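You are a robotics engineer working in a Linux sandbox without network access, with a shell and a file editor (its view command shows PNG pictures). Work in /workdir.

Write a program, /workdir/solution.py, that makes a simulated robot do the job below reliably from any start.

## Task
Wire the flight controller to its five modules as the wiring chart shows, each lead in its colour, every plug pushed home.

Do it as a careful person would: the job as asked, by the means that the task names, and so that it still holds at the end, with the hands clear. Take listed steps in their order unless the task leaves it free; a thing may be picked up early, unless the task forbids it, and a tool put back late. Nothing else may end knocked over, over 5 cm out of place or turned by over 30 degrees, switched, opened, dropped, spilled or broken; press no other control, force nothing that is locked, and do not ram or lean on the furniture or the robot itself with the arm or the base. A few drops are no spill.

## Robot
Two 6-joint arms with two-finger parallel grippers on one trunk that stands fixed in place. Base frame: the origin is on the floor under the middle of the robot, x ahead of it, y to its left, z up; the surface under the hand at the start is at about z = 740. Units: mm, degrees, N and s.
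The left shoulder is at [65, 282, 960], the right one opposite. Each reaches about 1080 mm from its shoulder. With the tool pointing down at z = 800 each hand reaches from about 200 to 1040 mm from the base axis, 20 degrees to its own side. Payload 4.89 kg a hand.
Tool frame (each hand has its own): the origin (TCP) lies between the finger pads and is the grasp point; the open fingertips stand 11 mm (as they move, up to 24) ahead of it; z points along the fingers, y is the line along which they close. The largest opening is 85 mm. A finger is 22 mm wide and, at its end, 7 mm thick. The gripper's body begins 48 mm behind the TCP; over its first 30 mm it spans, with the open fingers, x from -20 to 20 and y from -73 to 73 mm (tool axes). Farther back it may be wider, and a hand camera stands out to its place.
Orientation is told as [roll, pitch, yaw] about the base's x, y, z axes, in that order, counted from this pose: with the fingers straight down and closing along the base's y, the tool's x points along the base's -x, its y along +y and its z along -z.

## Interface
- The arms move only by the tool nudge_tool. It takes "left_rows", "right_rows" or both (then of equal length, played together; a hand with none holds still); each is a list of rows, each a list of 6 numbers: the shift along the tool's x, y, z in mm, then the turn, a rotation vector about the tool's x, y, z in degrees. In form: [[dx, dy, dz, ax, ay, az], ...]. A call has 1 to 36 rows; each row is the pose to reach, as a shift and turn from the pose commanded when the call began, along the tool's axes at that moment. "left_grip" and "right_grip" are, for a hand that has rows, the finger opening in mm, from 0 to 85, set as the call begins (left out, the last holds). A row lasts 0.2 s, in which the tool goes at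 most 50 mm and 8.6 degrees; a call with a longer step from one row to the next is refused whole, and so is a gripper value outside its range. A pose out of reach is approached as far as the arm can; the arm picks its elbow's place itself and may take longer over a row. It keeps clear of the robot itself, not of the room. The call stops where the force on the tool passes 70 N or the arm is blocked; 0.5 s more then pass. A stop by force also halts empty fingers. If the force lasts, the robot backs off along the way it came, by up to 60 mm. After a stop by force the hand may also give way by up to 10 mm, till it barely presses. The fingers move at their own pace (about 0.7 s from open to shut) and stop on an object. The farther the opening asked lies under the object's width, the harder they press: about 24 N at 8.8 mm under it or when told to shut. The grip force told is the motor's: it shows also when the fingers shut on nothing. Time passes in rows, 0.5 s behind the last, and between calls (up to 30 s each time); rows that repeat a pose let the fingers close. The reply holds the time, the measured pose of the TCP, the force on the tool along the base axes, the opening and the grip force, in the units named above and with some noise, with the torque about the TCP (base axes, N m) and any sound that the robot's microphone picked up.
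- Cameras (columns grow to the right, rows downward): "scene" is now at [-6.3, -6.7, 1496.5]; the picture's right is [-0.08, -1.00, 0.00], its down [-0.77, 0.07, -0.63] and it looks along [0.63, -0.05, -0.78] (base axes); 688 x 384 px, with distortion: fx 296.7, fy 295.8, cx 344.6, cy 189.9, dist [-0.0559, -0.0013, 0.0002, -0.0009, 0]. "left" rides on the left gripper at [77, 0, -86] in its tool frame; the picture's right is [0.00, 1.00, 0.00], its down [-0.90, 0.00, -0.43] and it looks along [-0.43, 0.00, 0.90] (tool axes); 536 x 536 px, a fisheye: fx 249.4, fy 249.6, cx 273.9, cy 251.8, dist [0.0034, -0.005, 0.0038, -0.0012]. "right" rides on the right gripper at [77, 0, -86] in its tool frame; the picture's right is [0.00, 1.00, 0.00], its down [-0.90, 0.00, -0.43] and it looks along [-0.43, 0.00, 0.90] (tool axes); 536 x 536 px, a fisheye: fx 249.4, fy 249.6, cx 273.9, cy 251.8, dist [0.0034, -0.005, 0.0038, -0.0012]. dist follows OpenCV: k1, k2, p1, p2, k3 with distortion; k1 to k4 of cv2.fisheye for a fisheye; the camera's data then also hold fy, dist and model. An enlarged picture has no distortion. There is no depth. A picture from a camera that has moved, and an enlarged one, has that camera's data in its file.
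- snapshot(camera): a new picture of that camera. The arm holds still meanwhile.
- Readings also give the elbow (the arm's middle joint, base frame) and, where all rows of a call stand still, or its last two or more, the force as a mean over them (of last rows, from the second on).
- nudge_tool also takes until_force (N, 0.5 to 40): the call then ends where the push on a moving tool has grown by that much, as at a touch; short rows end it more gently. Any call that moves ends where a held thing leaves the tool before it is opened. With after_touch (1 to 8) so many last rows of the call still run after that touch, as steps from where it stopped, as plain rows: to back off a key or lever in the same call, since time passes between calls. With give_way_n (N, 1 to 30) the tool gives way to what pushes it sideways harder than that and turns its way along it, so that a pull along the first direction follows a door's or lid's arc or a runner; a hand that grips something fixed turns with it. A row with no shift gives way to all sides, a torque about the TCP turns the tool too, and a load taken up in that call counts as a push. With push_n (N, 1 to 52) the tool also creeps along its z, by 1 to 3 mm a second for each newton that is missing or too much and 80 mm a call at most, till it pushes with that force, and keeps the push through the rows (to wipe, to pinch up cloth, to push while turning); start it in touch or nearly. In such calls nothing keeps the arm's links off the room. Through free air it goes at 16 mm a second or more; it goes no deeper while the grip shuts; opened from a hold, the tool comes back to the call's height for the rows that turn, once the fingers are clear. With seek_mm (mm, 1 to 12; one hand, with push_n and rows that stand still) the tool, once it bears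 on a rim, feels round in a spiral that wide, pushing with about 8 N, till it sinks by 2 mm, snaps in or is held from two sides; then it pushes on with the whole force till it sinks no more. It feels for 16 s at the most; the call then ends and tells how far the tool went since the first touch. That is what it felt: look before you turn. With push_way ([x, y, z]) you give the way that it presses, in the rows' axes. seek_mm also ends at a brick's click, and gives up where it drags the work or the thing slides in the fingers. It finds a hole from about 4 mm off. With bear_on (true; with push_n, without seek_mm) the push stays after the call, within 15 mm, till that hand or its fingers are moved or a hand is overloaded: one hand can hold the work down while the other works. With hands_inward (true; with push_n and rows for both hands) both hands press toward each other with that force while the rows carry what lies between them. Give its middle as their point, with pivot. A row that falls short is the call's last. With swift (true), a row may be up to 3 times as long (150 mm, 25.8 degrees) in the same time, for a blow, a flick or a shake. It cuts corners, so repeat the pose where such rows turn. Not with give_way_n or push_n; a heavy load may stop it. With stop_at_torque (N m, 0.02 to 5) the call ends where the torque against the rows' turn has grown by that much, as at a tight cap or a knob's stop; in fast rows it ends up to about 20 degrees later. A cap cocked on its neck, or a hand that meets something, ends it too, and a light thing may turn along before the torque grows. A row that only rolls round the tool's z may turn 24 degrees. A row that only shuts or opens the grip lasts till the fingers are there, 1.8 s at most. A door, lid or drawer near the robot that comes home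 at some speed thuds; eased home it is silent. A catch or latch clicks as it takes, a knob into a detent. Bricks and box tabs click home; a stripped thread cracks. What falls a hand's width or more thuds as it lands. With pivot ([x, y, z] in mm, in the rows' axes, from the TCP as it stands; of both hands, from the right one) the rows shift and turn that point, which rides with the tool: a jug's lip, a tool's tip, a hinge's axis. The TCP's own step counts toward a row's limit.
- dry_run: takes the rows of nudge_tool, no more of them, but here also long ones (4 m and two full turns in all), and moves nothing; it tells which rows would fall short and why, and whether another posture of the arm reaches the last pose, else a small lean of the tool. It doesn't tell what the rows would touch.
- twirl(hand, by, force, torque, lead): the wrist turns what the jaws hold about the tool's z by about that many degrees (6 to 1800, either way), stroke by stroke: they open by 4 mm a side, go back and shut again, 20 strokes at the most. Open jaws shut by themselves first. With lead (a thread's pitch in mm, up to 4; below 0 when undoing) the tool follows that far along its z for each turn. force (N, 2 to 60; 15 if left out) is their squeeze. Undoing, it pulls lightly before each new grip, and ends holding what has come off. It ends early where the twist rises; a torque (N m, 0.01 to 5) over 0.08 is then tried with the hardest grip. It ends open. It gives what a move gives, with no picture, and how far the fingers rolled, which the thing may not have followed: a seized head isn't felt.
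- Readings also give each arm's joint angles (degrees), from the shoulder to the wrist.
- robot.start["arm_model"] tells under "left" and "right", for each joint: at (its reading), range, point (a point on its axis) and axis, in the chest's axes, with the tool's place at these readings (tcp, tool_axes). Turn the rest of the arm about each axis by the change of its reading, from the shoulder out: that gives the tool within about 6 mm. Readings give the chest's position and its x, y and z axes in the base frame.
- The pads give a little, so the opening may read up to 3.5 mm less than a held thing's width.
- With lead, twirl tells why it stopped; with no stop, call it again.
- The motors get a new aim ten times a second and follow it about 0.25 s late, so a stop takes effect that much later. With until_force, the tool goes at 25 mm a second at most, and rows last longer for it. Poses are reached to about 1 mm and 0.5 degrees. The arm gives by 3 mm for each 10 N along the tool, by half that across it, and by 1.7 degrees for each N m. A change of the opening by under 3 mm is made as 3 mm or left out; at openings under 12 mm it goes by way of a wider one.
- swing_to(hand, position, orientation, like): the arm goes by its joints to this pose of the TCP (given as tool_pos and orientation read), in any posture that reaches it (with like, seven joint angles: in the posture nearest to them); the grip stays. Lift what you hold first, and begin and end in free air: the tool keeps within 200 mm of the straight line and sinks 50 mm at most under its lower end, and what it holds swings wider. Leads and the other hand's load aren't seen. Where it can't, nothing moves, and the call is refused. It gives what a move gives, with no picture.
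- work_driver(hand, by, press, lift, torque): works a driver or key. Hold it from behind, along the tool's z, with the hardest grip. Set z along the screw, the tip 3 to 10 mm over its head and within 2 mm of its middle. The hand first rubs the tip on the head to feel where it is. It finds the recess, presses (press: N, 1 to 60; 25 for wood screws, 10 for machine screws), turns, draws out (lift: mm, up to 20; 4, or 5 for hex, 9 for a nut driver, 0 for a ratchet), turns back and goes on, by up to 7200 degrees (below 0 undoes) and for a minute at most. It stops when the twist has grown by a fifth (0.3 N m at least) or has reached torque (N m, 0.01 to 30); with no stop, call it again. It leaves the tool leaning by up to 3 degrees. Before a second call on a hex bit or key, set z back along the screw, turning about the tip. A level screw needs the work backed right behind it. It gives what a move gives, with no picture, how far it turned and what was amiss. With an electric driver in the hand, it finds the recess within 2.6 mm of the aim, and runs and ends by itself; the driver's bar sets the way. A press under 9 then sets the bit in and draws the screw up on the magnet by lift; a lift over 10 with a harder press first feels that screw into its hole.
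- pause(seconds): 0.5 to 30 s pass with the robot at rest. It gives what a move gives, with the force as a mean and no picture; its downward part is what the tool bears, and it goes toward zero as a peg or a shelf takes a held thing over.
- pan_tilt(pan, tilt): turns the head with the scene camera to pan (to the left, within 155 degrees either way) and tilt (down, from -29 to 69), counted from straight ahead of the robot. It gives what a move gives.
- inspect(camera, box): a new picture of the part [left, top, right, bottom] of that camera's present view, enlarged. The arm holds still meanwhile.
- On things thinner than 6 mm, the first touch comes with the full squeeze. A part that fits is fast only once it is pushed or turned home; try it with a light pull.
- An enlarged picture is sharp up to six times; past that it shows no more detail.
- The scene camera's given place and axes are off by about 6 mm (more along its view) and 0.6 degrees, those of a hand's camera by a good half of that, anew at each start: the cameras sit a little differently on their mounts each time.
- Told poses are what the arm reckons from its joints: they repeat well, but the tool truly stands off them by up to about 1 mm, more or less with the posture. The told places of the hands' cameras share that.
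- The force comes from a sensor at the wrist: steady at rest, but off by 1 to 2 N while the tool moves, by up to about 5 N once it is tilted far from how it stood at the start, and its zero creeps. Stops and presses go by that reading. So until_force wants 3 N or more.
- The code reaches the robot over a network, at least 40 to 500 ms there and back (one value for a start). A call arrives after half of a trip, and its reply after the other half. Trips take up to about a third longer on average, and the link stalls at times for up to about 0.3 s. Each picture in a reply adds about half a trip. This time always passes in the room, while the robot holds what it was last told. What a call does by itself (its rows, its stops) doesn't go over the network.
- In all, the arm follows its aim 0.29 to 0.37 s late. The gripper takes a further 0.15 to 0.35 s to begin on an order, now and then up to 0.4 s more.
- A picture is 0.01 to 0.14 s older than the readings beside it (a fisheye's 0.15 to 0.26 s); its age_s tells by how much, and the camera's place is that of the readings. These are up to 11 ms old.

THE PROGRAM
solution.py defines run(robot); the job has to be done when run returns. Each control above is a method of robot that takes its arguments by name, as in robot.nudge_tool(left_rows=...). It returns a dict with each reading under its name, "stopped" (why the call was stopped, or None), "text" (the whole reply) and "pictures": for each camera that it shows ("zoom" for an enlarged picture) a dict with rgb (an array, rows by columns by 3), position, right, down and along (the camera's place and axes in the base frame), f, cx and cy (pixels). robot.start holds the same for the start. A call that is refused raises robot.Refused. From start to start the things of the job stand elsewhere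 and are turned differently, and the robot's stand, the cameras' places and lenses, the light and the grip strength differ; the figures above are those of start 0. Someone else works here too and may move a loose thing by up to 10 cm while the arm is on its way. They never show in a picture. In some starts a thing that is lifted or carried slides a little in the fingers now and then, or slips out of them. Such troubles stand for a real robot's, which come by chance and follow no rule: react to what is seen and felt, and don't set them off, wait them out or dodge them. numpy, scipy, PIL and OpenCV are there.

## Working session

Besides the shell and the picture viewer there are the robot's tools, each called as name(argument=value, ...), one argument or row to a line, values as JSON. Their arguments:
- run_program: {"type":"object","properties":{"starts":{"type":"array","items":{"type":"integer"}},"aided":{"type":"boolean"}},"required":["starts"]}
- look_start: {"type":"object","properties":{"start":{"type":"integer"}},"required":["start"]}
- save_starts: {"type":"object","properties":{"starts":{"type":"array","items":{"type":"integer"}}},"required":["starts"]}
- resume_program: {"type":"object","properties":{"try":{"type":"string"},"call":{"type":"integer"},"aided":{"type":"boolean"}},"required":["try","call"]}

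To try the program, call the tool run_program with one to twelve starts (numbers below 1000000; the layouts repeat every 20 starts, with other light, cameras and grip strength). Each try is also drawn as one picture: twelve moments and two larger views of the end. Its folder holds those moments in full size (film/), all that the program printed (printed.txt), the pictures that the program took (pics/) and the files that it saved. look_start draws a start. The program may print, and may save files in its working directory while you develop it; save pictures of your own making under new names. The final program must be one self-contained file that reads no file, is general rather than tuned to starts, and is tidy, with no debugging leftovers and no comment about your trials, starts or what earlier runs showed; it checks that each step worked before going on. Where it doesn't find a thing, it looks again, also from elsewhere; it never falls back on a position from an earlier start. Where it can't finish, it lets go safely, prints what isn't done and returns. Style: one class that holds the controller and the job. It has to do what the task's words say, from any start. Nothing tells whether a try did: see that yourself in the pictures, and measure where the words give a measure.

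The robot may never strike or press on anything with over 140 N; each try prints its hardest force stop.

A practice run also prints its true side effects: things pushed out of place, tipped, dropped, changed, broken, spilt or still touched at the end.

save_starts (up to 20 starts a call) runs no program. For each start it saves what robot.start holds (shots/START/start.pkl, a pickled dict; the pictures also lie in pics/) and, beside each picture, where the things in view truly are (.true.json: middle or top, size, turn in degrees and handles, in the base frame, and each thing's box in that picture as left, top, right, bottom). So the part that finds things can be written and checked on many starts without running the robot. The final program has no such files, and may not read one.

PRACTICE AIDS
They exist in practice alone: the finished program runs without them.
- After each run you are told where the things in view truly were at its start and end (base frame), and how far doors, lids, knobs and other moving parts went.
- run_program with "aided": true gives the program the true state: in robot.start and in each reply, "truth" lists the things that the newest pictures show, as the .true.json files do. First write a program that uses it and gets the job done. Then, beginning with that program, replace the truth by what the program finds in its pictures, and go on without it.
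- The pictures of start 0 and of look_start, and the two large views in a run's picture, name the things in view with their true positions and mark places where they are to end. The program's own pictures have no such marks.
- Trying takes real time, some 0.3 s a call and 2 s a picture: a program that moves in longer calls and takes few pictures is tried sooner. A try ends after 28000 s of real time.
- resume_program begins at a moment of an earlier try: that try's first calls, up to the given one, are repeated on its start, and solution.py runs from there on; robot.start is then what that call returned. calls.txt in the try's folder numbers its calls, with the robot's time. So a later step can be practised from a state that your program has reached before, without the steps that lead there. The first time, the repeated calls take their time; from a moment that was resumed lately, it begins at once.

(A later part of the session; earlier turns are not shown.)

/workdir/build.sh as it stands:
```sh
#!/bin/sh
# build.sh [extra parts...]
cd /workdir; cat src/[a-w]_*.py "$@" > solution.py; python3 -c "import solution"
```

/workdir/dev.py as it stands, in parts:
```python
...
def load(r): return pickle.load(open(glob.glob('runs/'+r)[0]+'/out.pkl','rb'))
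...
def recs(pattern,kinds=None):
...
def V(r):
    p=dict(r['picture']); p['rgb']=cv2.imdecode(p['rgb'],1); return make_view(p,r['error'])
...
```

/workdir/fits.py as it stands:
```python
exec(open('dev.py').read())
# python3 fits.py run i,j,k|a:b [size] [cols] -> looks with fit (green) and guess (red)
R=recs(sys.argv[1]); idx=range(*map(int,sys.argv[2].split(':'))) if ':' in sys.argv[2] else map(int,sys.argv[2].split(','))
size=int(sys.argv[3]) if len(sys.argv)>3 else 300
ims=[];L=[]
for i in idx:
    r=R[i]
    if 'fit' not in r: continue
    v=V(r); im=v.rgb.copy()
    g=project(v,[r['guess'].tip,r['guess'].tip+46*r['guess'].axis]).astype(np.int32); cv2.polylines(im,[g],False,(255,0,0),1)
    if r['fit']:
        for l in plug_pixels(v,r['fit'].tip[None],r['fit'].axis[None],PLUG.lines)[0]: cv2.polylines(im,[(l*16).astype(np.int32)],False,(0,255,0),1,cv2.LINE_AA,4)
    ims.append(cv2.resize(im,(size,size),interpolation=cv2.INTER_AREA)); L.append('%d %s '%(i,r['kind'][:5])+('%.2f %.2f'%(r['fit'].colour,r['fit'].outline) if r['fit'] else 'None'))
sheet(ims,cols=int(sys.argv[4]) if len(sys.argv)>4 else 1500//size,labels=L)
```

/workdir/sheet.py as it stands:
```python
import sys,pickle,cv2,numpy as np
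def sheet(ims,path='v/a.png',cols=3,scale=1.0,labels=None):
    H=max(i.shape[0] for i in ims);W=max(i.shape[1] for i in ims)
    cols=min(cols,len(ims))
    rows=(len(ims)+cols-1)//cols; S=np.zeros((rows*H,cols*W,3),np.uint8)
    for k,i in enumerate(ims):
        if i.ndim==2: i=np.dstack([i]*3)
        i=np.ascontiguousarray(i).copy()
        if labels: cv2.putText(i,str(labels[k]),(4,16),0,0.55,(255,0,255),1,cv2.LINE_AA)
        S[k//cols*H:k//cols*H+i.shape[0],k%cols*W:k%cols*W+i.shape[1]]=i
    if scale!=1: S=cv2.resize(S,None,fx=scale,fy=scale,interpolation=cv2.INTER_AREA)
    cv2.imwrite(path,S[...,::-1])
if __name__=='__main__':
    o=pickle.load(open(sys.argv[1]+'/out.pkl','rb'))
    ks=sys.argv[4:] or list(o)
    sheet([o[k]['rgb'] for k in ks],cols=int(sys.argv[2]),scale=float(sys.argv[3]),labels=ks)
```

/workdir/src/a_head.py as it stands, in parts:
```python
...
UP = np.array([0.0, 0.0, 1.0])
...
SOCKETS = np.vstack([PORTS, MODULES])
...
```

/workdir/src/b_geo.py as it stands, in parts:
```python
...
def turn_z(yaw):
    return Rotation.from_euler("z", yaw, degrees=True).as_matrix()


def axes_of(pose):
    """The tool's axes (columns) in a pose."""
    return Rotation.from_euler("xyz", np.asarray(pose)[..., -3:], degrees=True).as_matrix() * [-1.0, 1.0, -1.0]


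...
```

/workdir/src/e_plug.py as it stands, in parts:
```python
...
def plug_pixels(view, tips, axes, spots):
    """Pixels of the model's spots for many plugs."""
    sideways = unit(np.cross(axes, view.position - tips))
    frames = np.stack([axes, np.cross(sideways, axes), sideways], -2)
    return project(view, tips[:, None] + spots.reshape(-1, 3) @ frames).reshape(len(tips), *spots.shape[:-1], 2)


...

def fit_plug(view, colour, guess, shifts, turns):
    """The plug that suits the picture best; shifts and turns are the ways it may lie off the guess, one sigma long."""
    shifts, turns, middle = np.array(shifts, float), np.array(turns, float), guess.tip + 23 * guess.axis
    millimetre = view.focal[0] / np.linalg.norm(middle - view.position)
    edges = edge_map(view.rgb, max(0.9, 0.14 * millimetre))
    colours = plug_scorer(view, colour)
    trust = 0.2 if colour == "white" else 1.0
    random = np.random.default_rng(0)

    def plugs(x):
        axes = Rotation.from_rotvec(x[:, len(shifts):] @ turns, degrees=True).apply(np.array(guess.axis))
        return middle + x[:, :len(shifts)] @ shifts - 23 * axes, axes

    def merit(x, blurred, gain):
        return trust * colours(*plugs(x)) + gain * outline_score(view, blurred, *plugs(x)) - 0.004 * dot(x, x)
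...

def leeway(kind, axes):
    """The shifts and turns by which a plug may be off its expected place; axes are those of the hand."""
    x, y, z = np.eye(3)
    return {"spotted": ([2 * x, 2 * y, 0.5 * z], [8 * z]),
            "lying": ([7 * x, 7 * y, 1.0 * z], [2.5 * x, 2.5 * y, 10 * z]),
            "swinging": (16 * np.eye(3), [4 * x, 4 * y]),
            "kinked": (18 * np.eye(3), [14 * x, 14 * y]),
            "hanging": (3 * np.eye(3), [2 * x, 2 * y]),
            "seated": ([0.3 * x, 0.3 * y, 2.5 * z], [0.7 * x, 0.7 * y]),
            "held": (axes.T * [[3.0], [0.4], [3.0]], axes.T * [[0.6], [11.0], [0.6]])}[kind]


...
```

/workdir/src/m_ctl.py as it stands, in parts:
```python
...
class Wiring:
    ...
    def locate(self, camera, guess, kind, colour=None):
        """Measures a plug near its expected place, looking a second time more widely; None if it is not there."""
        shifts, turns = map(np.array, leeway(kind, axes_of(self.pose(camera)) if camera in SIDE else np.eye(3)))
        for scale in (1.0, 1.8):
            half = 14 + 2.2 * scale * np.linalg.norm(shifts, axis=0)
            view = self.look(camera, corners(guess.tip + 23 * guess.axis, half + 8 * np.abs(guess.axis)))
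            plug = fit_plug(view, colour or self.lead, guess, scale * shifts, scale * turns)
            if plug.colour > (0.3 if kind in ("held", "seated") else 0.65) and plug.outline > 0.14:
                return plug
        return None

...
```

View /workdir/v/a.png

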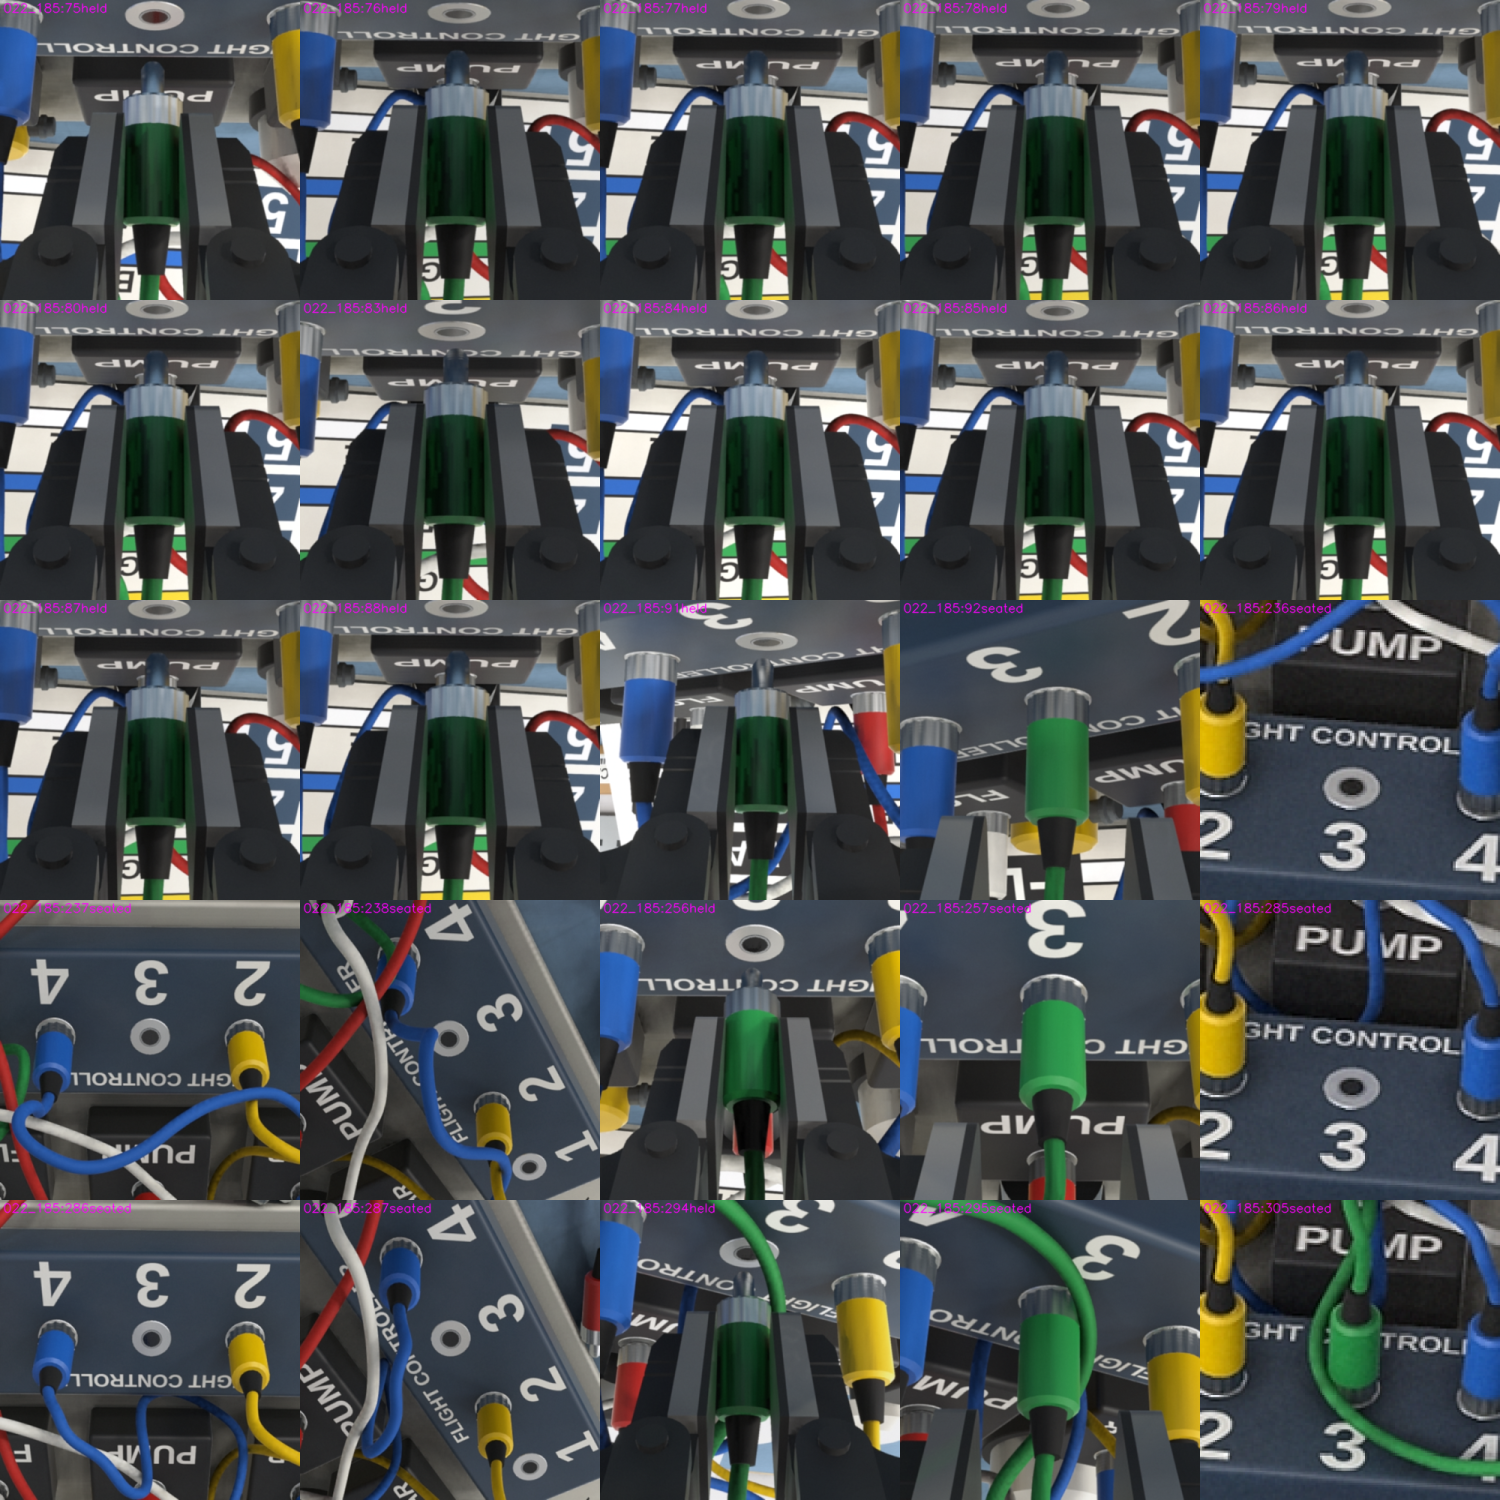

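```bash
cd /workdir && python3 fits.py 022_start185 66,67,72,75,76,89,90,91 450 4; grep -n 'look held left green' runs/022_start185/log.txt | head -4
```

```text
304:   look held left green ('col 1.00 out 0.21', 'off', array([-0. , -0.1,  0.4]), 'turn 0.6')
309:   look held left green ('col 0.98 out 0.23', 'off', array([-0.1, -0.3,  1.9]), 'turn 5.5')
347:   look held left green ('col 0.90 out 0.21', 'off', array([ 4.7, -0.4, -2. ]), 'turn 9.0')
354:   look held left green ('col 0.91 out 0.21', 'off', array([0.5, 0.2, 0. ]), 'turn 0.1')
```

View /workdir/v/a.png

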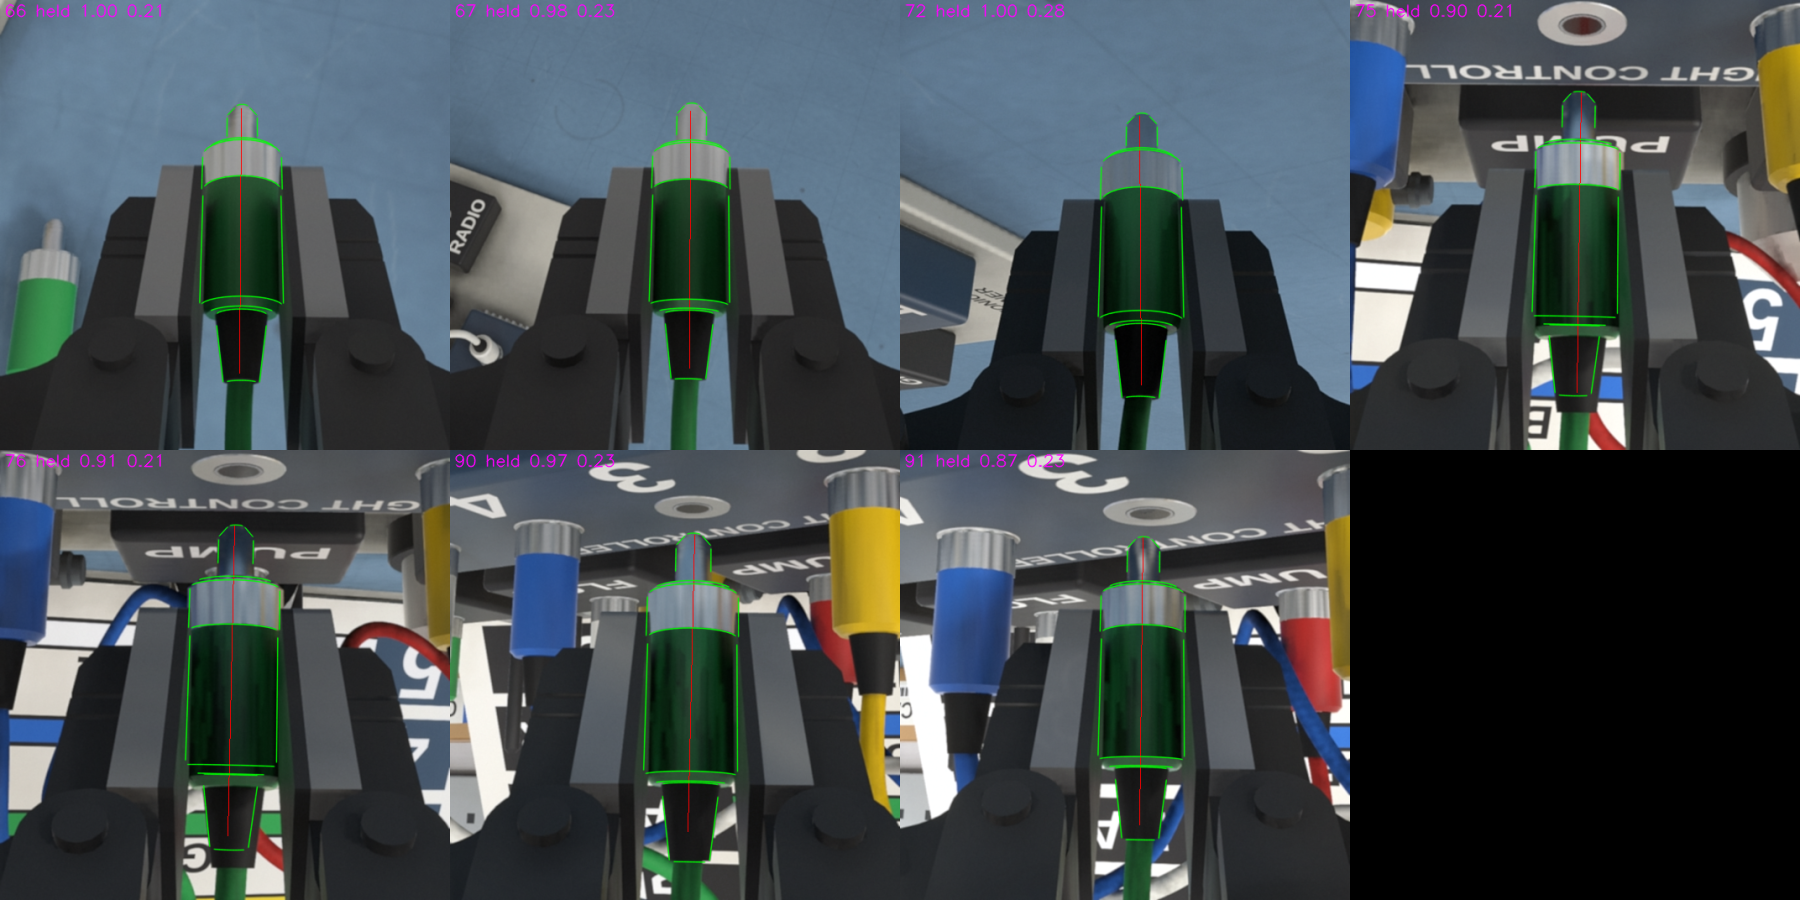

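```bash
cd /workdir && cat > t43.py <<'E'
exec(open('dev.py').read())
import re
# dataset: held looks over a socket, with the tip in the tool frame from the later snap
D=[]
for d in sorted(glob.glob('runs/01[6-9]*')+glob.glob('runs/02*')):
    try: L=open(d+'/log.txt').read().split('\n')
    except FileNotFoundError: continue
    snaps=[]
    for l in L:
        if 'snap' in l and 'push_home<plug_in' in l:
            m=re.match(r'\s*([\d.]+)\s*\S+ (\w) \d+ \[(.*?)\] \[(.*?)\] F \[(.*?)\]',l)
            snaps.append((float(m[1]),m[2],np.array((m[3]+' '+m[4]).split(),float),np.array(m[5].split(),float)))
    for r in recs(d[5:],['held']):
        S=r['origin']+SOCKETS@turn_z(r['yaw']).T
        dist=np.linalg.norm((r['guess'].tip-S)[:,:2],axis=1)
        if dist.min()>12 or r['guess'].tip[2]>r['origin'][2]+20: continue
        nxt=[s for s in snaps if s[0]>r['t'] and s[1]==r['camera'][0]]
        if not nxt or nxt[0][0]-r['t']>150: continue
        t,h,pose,F=nxt[0]
        tip=(S[dist.argmin()]-9*UP-pose[:3])@axes_of(pose)
        if np.linalg.norm(tip-[16,0,40])>25: continue
        r['true']=tip; r['dt']=t-r['t']; r['socket']=int(dist.argmin()); D.append(r)
pickle.dump(D,open('/tmp/held.pkl','wb'))
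E=[]
for r in D:
    if r['fit'] is None: print(r['id'],'None'); continue
    A=axes_of(r['pose']); e=(r['fit'].tip-r['pose'][:3]-A@r['true'])@turn_z(r['pose'][5])
    E.append(e)
    if abs(e[0])>2.2 or abs(e[1])>2: print(r['id'],r['colour'],r['socket'],'dt %.0f'%r['dt'],e,'c%.2f o%.2f'%(r['fit'].colour,r['fit'].outline),'pitch %.0f'%r['pose'][4])
E=np.array(E); print(len(E),np.percentile(E,[1,10,50,90,99],axis=0))
E
python3 t43.py
```

```text
016_69:26 red 7 dt 53 [ 9.15  0.85 -6.22] c0.83 o0.23 pitch -35
018_110:101 None
019_124:126 green 9 dt 141 [-2.79 -0.24  2.44] c0.90 o0.32 pitch -37
019_124:127 green 9 dt 127 [-3.33 -0.53  2.27] c0.87 o0.31 pitch -37
019_124:128 green 9 dt 113 [-3.09 -0.31  2.44] c0.89 o0.32 pitch -37
019_124:129 green 9 dt 104 [-2.69 -0.12  2.33] c0.87 o0.31 pitch -36
019_124:130 green 9 dt 94 [-3.1  -0.73  2.81] c0.86 o0.31 pitch -37
019_124:131 green 9 dt 79 [-3.44 -0.69  2.59] c0.81 o0.30 pitch -36
019_125:114 green 2 dt 18 [ 2.73 -0.   -0.78] c1.00 o0.22 pitch -13
020_141:130 green 9 dt 17 [-4.26  0.29 -5.06] c1.00 o0.26 pitch -35
021_165:118 blue 6 dt 16 [-3.64  0.12  1.64] c0.61 o0.21 pitch -35
022_185:75 green 2 dt 138 [ 6.85  0.32 -3.1 ] c0.90 o0.21 pitch -40
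022_185:76 green 2 dt 129 [ 7.7   0.52 -1.98] c0.91 o0.21 pitch -49
022_185:77 green 2 dt 120 [ 7.72  0.72 -2.13] c0.89 o0.19 pitch -49
022_185:78 green 2 dt 111 [ 7.38  0.51 -2.14] c0.88 o0.19 pitch -49
022_185:79 green 2 dt 102 [ 7.33  0.53 -2.38] c0.88 o0.19 pitch -49
022_185:80 green 2 dt 93 [ 7.6   0.77 -2.19] c0.88 o0.19 pitch -49
022_185:83 green 2 dt 73 [ 7.9   0.23 -2.15] c0.84 o0.20 pitch -49
022_185:84 green 2 dt 64 [ 7.67  0.55 -2.2 ] c0.89 o0.20 pitch -49
022_185:85 green 2 dt 55 [ 7.31  0.66 -2.08] c0.88 o0.19 pitch -49
022_185:86 green 2 dt 46 [ 7.34  0.33 -2.35] c0.88 o0.19 pitch -49
022_185:87 green 2 dt 37 [ 7.07  0.27 -2.19] c0.91 o0.20 pitch -49
022_185:88 green 2 dt 27 [ 7.1   0.58 -1.98] c0.90 o0.20 pitch -49
022_185:269 None
022_188:106 red 7 dt 118 [-9.95  0.06  2.22] c1.00 o0.17 pitch -29
022_188:107 None
022_188:119 red 7 dt 18 [ 7.31 -0.47 -0.72] c1.00 o0.14 pitch -26
902 [[-1.8  -0.69 -2.15]
 [-0.21 -0.34 -1.02]
 [ 0.33  0.11 -0.62]
 [ 0.91  0.54 -0.16]
 [ 7.31  0.89  0.96]]
```

```bash
cd /workdir && cat > t44.py <<'E'
exec(open('dev.py').read())
D=[r for r in pickle.load(open('/tmp/held.pkl','rb')) if r['id'] in ('022_185:75','022_185:76','022_185:77','022_185:84','022_185:88')]
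R=recs('022_start185'); g=R[91]; A=axes_of(g['pose']); tip=(g['fit'].tip-g['pose'][:3])@A; ax=g['fit'].axis@A
for r in D:
    A=axes_of(r['pose']); v=V(r); T=SimpleNamespace(tip=r['pose'][:3]+A@tip,axis=A@ax)
    sh,tu=map(np.array,leeway('held',A))
    for name,guess,s in (('orig',r['guess'],1),('true',T,1),('tight',T,0.2)):
        p=fit_plug(v,'green',guess,s*sh,s*tu)
        print(r['id'],name,(p.tip-T.tip),'c%.2f o%.3f merit %.3f'%(p.colour,p.outline,p.colour+3*p.outline))
E
python3 t44.py
```

```text
022_185:75 orig [ 6.19  0.02 -3.08] c0.90 o0.209 merit 1.523
022_185:75 true [ 6.23 -0.07 -3.09] c0.90 o0.206 merit 1.523
022_185:75 tight [-0.06  0.04 -0.17] c0.72 o0.265 merit 1.520
022_185:76 orig [ 7.06  0.23 -2.06] c0.91 o0.210 merit 1.538
022_185:76 true [ 0.29  0.21 -0.26] c0.85 o0.217 merit 1.498
022_185:76 tight [ 0.1   0.15 -0.09] c0.78 o0.261 merit 1.561
022_185:77 orig [ 7.07  0.43 -2.21] c0.89 o0.195 merit 1.474
022_185:77 true [ 0.38  0.36 -0.33] c0.85 o0.208 merit 1.471
022_185:77 tight [ 0.22 -0.08 -0.28] c0.83 o0.205 merit 1.442
022_185:84 orig [ 7.02  0.26 -2.28] c0.89 o0.197 merit 1.477
022_185:84 true [ 0.5   0.36 -0.4 ] c0.84 o0.209 merit 1.471
022_185:84 tight [ 0.21  0.18 -0.3 ] c0.79 o0.235 merit 1.491
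022_185:88 orig [ 6.46  0.28 -2.06] c0.90 o0.199 merit 1.493
022_185:88 true [-0.01  0.28 -0.3 ] c0.83 o0.211 merit 1.464
022_185:88 tight [ 0.08  0.19 -0.25] c0.78 o0.230 merit 1.475
```

```bash
cd /workdir && cat > t45.py <<'E'
exec(open('dev.py').read())
import inspect as I, multiprocessing as mp
src=open('src/e_plug.py').read(); a=src.index('def fit_plug'); b=src.index('def leeway')
exec(src[a:b].replace('def fit_plug(view, colour, guess, shifts, turns)','def fit2(view, colour, guess, shifts, turns, T)').replace('0.2 if colour == "white" else 1.0','0.2 if colour == "white" else T'))
D=pickle.load(open('/tmp/held.pkl','rb'))
D=[r for i,r in enumerate(D) if r['colour']!='white' and r['dt']<30 or r['id'].startswith('022_185')]
D=[r for i,r in enumerate(D) if r['fit'] is None or r['fit'].colour<0.97 or i%4==0]
def job(r):
    A=axes_of(r['pose']); v=V(r); out=[]
    for T in (1,0.4,0.2):
        p=fit2(v,r['colour'],r['guess'],*map(np.array,leeway('held',A)),T)
        out.append(np.r_[(p.tip-r['pose'][:3]-A@r['true'])@turn_z(r['pose'][5]),p.colour,p.outline])
    return out
cv2.setNumThreads(1)
with mp.Pool(2) as P: E=np.array(P.map(job,D))
print(len(D))
for k in range(3):
    e=E[:,k]; print(k,'x',np.percentile(e[:,0],[1,10,50,90,99]),'n>2',(np.abs(e[:,0]-0.3)>2).sum(),'n>1.2',(np.abs(e[:,0]-0.3)>1.2).sum(),'y',np.percentile(e[:,1],[1,99]),'c<.3',(e[:,3]<0.3).sum())
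for r,e in zip(D,E):
    if (np.abs(e[:,0]-0.3)>1.8).any(): print(r['id'],r['colour'],e[:,0],e[:,3],e[:,4])
E
time OMP_NUM_THREADS=1 python3 t45.py
```

```text
321
0 x [-1.38 -0.2   0.38  0.92  7.65] n>2 16 n>1.2 19 y [-0.69  0.83] c<.3 0
1 x [-1.22 -0.21  0.37  0.9   7.61] n>2 13 n>1.2 19 y [-0.67  0.83] c<.3 0
2 x [-1.2  -0.22  0.36  0.89  7.55] n>2 13 n>1.2 18 y [-0.68  0.83] c<.3 0
016_69:28 red [-1.8  -1.8  -1.85] [0.6 0.6 0.6] [0.3 0.3 0.3]
016_69:29 red [-2.02 -1.58 -1.86] [0.6 0.6 0.6] [0.27 0.27 0.28]
020_149:118 blue [0.83 2.1  2.04] [0.55 0.55 0.55] [0.18 0.2  0.2 ]
021_165:118 blue [-3.64  0.7   0.75] [0.61 0.49 0.49] [0.21 0.25 0.25]
022_185:75 green [6.85 0.53 0.53] [0.9  0.72 0.71] [0.21 0.27 0.27]
022_185:76 green [7.7  7.68 7.65] [0.91 0.91 0.91] [0.21 0.21 0.21]
022_185:77 green [7.72 7.89 7.98] [0.89 0.86 0.86] [0.19 0.2  0.2 ]
022_185:78 green [7.38 7.42 7.42] [0.88 0.87 0.87] [0.19 0.2  0.2 ]
022_185:79 green [7.33 7.34 7.35] [0.88 0.88 0.87] [0.19 0.2  0.2 ]
022_185:80 green [7.6  7.56 7.56] [0.88 0.87 0.87] [0.19 0.2  0.2 ]
022_185:83 green [7.9  7.87 0.98] [0.84 0.84 0.75] [0.2  0.2  0.23]
022_185:84 green [7.67 7.62 7.64] [0.89 0.88 0.88] [0.2 0.2 0.2]
022_185:85 green [7.31 7.31 7.37] [0.88 0.88 0.88] [0.19 0.19 0.19]
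022_185:86 green [7.34 7.36 7.53] [0.88 0.88 0.86] [0.19 0.19 0.19]
022_185:87 green [7.07 7.06 7.08] [0.91 0.91 0.91] [0.2 0.2 0.2]
022_185:88 green [7.1  7.07 7.12] [0.9  0.89 0.89] [0.2 0.2 0.2]
022_188:119 red [7.31 7.18 7.35] [1. 1. 1.] [0.14 0.14 0.14]
real	3m24.484s
user	6m22.909s
sys	0m11.726s
```

```bash
cd /workdir && cat > t46.py <<'E'
exec(open('dev.py').read())
import multiprocessing as mp
src=open('src/e_plug.py').read(); a=src.index('def fit_plug'); b=src.index('def leeway')
exec(src[a:b].replace('def fit_plug(view, colour, guess, shifts, turns)','def fit2(view, colour, guess, shifts, turns, T)').replace('0.2 if colour == "white" else 1.0','0.2 if colour == "white" else T'))
D=[r for r in recs('02[12]*',['seated']) if r['colour']!='white']
def kind(r): return 'S' if r['camera']=='scene' else 'F' if np.linalg.norm(r['picture']['position']-r['guess'].tip)>230 else 'r'
D=[r for i,r in enumerate(D) if r['fit'] is None or r['fit'].colour<0.95 or i%5==0 or (r['fit'].tip-r['guess'].tip)[2]>0.6]
def job(r):
    v=V(r); out=[]
    for T in (1,0.4):
        p=fit2(v,r['colour'],r['guess'],*map(np.array,leeway('seated',np.eye(3))),T)
        out.append([(p.tip-r['guess'].tip)[2],np.degrees(np.arccos(p.axis[2])),p.colour,p.outline])
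    return out
cv2.setNumThreads(1)
with mp.Pool(2) as P: E=np.array(P.map(job,D))
ok=(E[...,2]>0.3)&(E[...,3]>0.14); m=E[...,0]+E[...,1]/3
K=np.array([kind(r) for r in D])
for k in 'rSF':
    for j in (0,1):
        s=(K==k)&ok[:,j]; print(k,j,s.sum(),'of',(K==k).sum(),np.percentile(m[s,j],[5,25,50,75,90]))
for r,e,o,mm in zip(D,E,ok,m):
    if o[0]!=o[1] or o.all() and abs(mm[0]-mm[1])>0.5: print(r['id'],kind(r),r['colour'],o,e[0],e[1])
E
time OMP_NUM_THREADS=1 python3 t46.py
```

```text
r 0 69 of 80 [-0.69 -0.31 -0.09  0.21  0.61]
r 1 71 of 80 [-0.67 -0.3  -0.07  0.25  0.91]
S 0 100 of 136 [-0.33  0.12  0.4   0.63  0.87]
S 1 100 of 136 [-0.25  0.1   0.38  0.6   0.85]
F 0 28 of 102 [-1.01 -0.37  0.21  1.71  2.72]
F 1 35 of 102 [-1.15 -0.38  0.21  1.67  3.12]
021_162:155 S blue [ True  True] [-0.01  1.91  0.69  0.17] [-0.35  0.46  0.58  0.19]
021_170:212 F red [ True  True] [-0.9   1.56  0.91  0.16] [-1.22  0.13  0.83  0.16]
022_180:82 F red [False  True] [7.18 0.42 0.77 0.05] [0.5  0.52 0.4  0.15]
022_180:83 F red [False  True] [7.06 1.79 0.92 0.06] [0.68 0.8  0.52 0.16]
022_184:72 F red [False  True] [6.8  2.2  0.73 0.06] [-0.37  0.29  0.34  0.16]
022_184:73 F red [False  True] [6.61 2.54 0.98 0.08] [-0.53  0.24  0.58  0.15]
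022_185:96 F red [False  True] [4.88 1.01 0.82 0.07] [-0.31  0.57  0.66  0.15]
022_186:80 r red [False  True] [1.98 1.08 0.59 0.11] [2.19 2.72 0.55 0.15]
022_186:190 F red [False  True] [10.26  2.08  0.75  0.06] [3.69 3.12 0.44 0.15]
022_188:80 F red [ True  True] [0.74 2.62 0.72 0.17] [0.31 1.54 0.7  0.16]
022_188:163 r red [False  True] [7.85 0.45 0.67 0.05] [3.76 1.37 0.33 0.17]
022_188:188 F red [False  True] [2.11 2.27 0.67 0.11] [2.09 3.77 0.6  0.2 ]
022_194:74 S blue [ True  True] [-1.23  2.55  0.46  0.22] [0.09 1.39 0.43 0.23]
022_195:73 F red [ True  True] [-1.06  1.28  0.68  0.18] [-2.1   0.94  0.64  0.18]
real	2m8.174s
user	4m1.615s
sys	0m8.703s
```

```bash
cd /workdir && python3 - <<'E'
p='src/e_plug.py'; s=open(p).read()
s=s.replace('''def fit_plug(view, colour, guess, shifts, turns):
    """The plug that suits the picture best; shifts and turns are the ways it may lie off the guess, one sigma long."""
''','''def fit_plug(view, colour, guess, shifts, turns, trust=1.0):
    """The plug that suits the picture best.

    Shifts and turns are the ways it may lie off the guess, one sigma long; trust weighs colour against outline.
    """
''')
s=s.replace('trust = 0.2 if colour == "white" else 1.0','trust = 0.2 if colour == "white" else trust')
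open(p,'w').write(s)
p='src/m_ctl.py'; s=open(p).read()
s=s.replace('''        for scale in (1.0, 1.8):
''','''        trust, least = (0.4, 0.3) if kind in ("held", "seated") else (1.0, 0.65)  # fingers and cords hide colour
        for scale in (1.0, 1.8):
''')
s=s.replace("guess, scale * shifts, scale * turns)","guess, scale * shifts, scale * turns, trust)")
s=s.replace('''plug.colour > (0.3 if kind in ("held", "seated") else 0.65) and''','plug.colour > least and')
open(p,'w').write(s)
E
./build.sh && awk 'length>120{print FILENAME": "FNR": "length}' solution.py; grep -n -A12 'def locate' solution.py; python3 t34.py 1 6 | tail -3; ./build.sh src/x_dev.py src/y_dev.py
```

```text
818:    def locate(self, camera, guess, kind, colour=None):
819-        """Measures a plug near its expected place, looking a second time more widely; None if it is not there."""
820-        shifts, turns = map(np.array, leeway(kind, axes_of(self.pose(camera)) if camera in SIDE else np.eye(3)))
821-        trust, least = (0.4, 0.3) if kind in ("held", "seated") else (1.0, 0.65)  # fingers and cords hide colour
822-        for scale in (1.0, 1.8):
823-            half = 14 + 2.2 * scale * np.linalg.norm(shifts, axis=0)
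824-            view = self.look(camera, corners(guess.tip + 23 * guess.axis, half + 8 * np.abs(guess.axis)))
825-            plug = fit_plug(view, colour or self.lead, guess, scale * shifts, scale * turns, trust)
826-            if plug.colour > least and plug.outline > 0.14:
827-                return plug
828-        return None
829-
830-    # ------------------------------------------------------------ the plug in a hand
65 Counter({'style0': 44, 'style2': 11, 'style1': 10, 'a plug sits too askew in the fingers10.0': 9, 'no grasp': 7})
```

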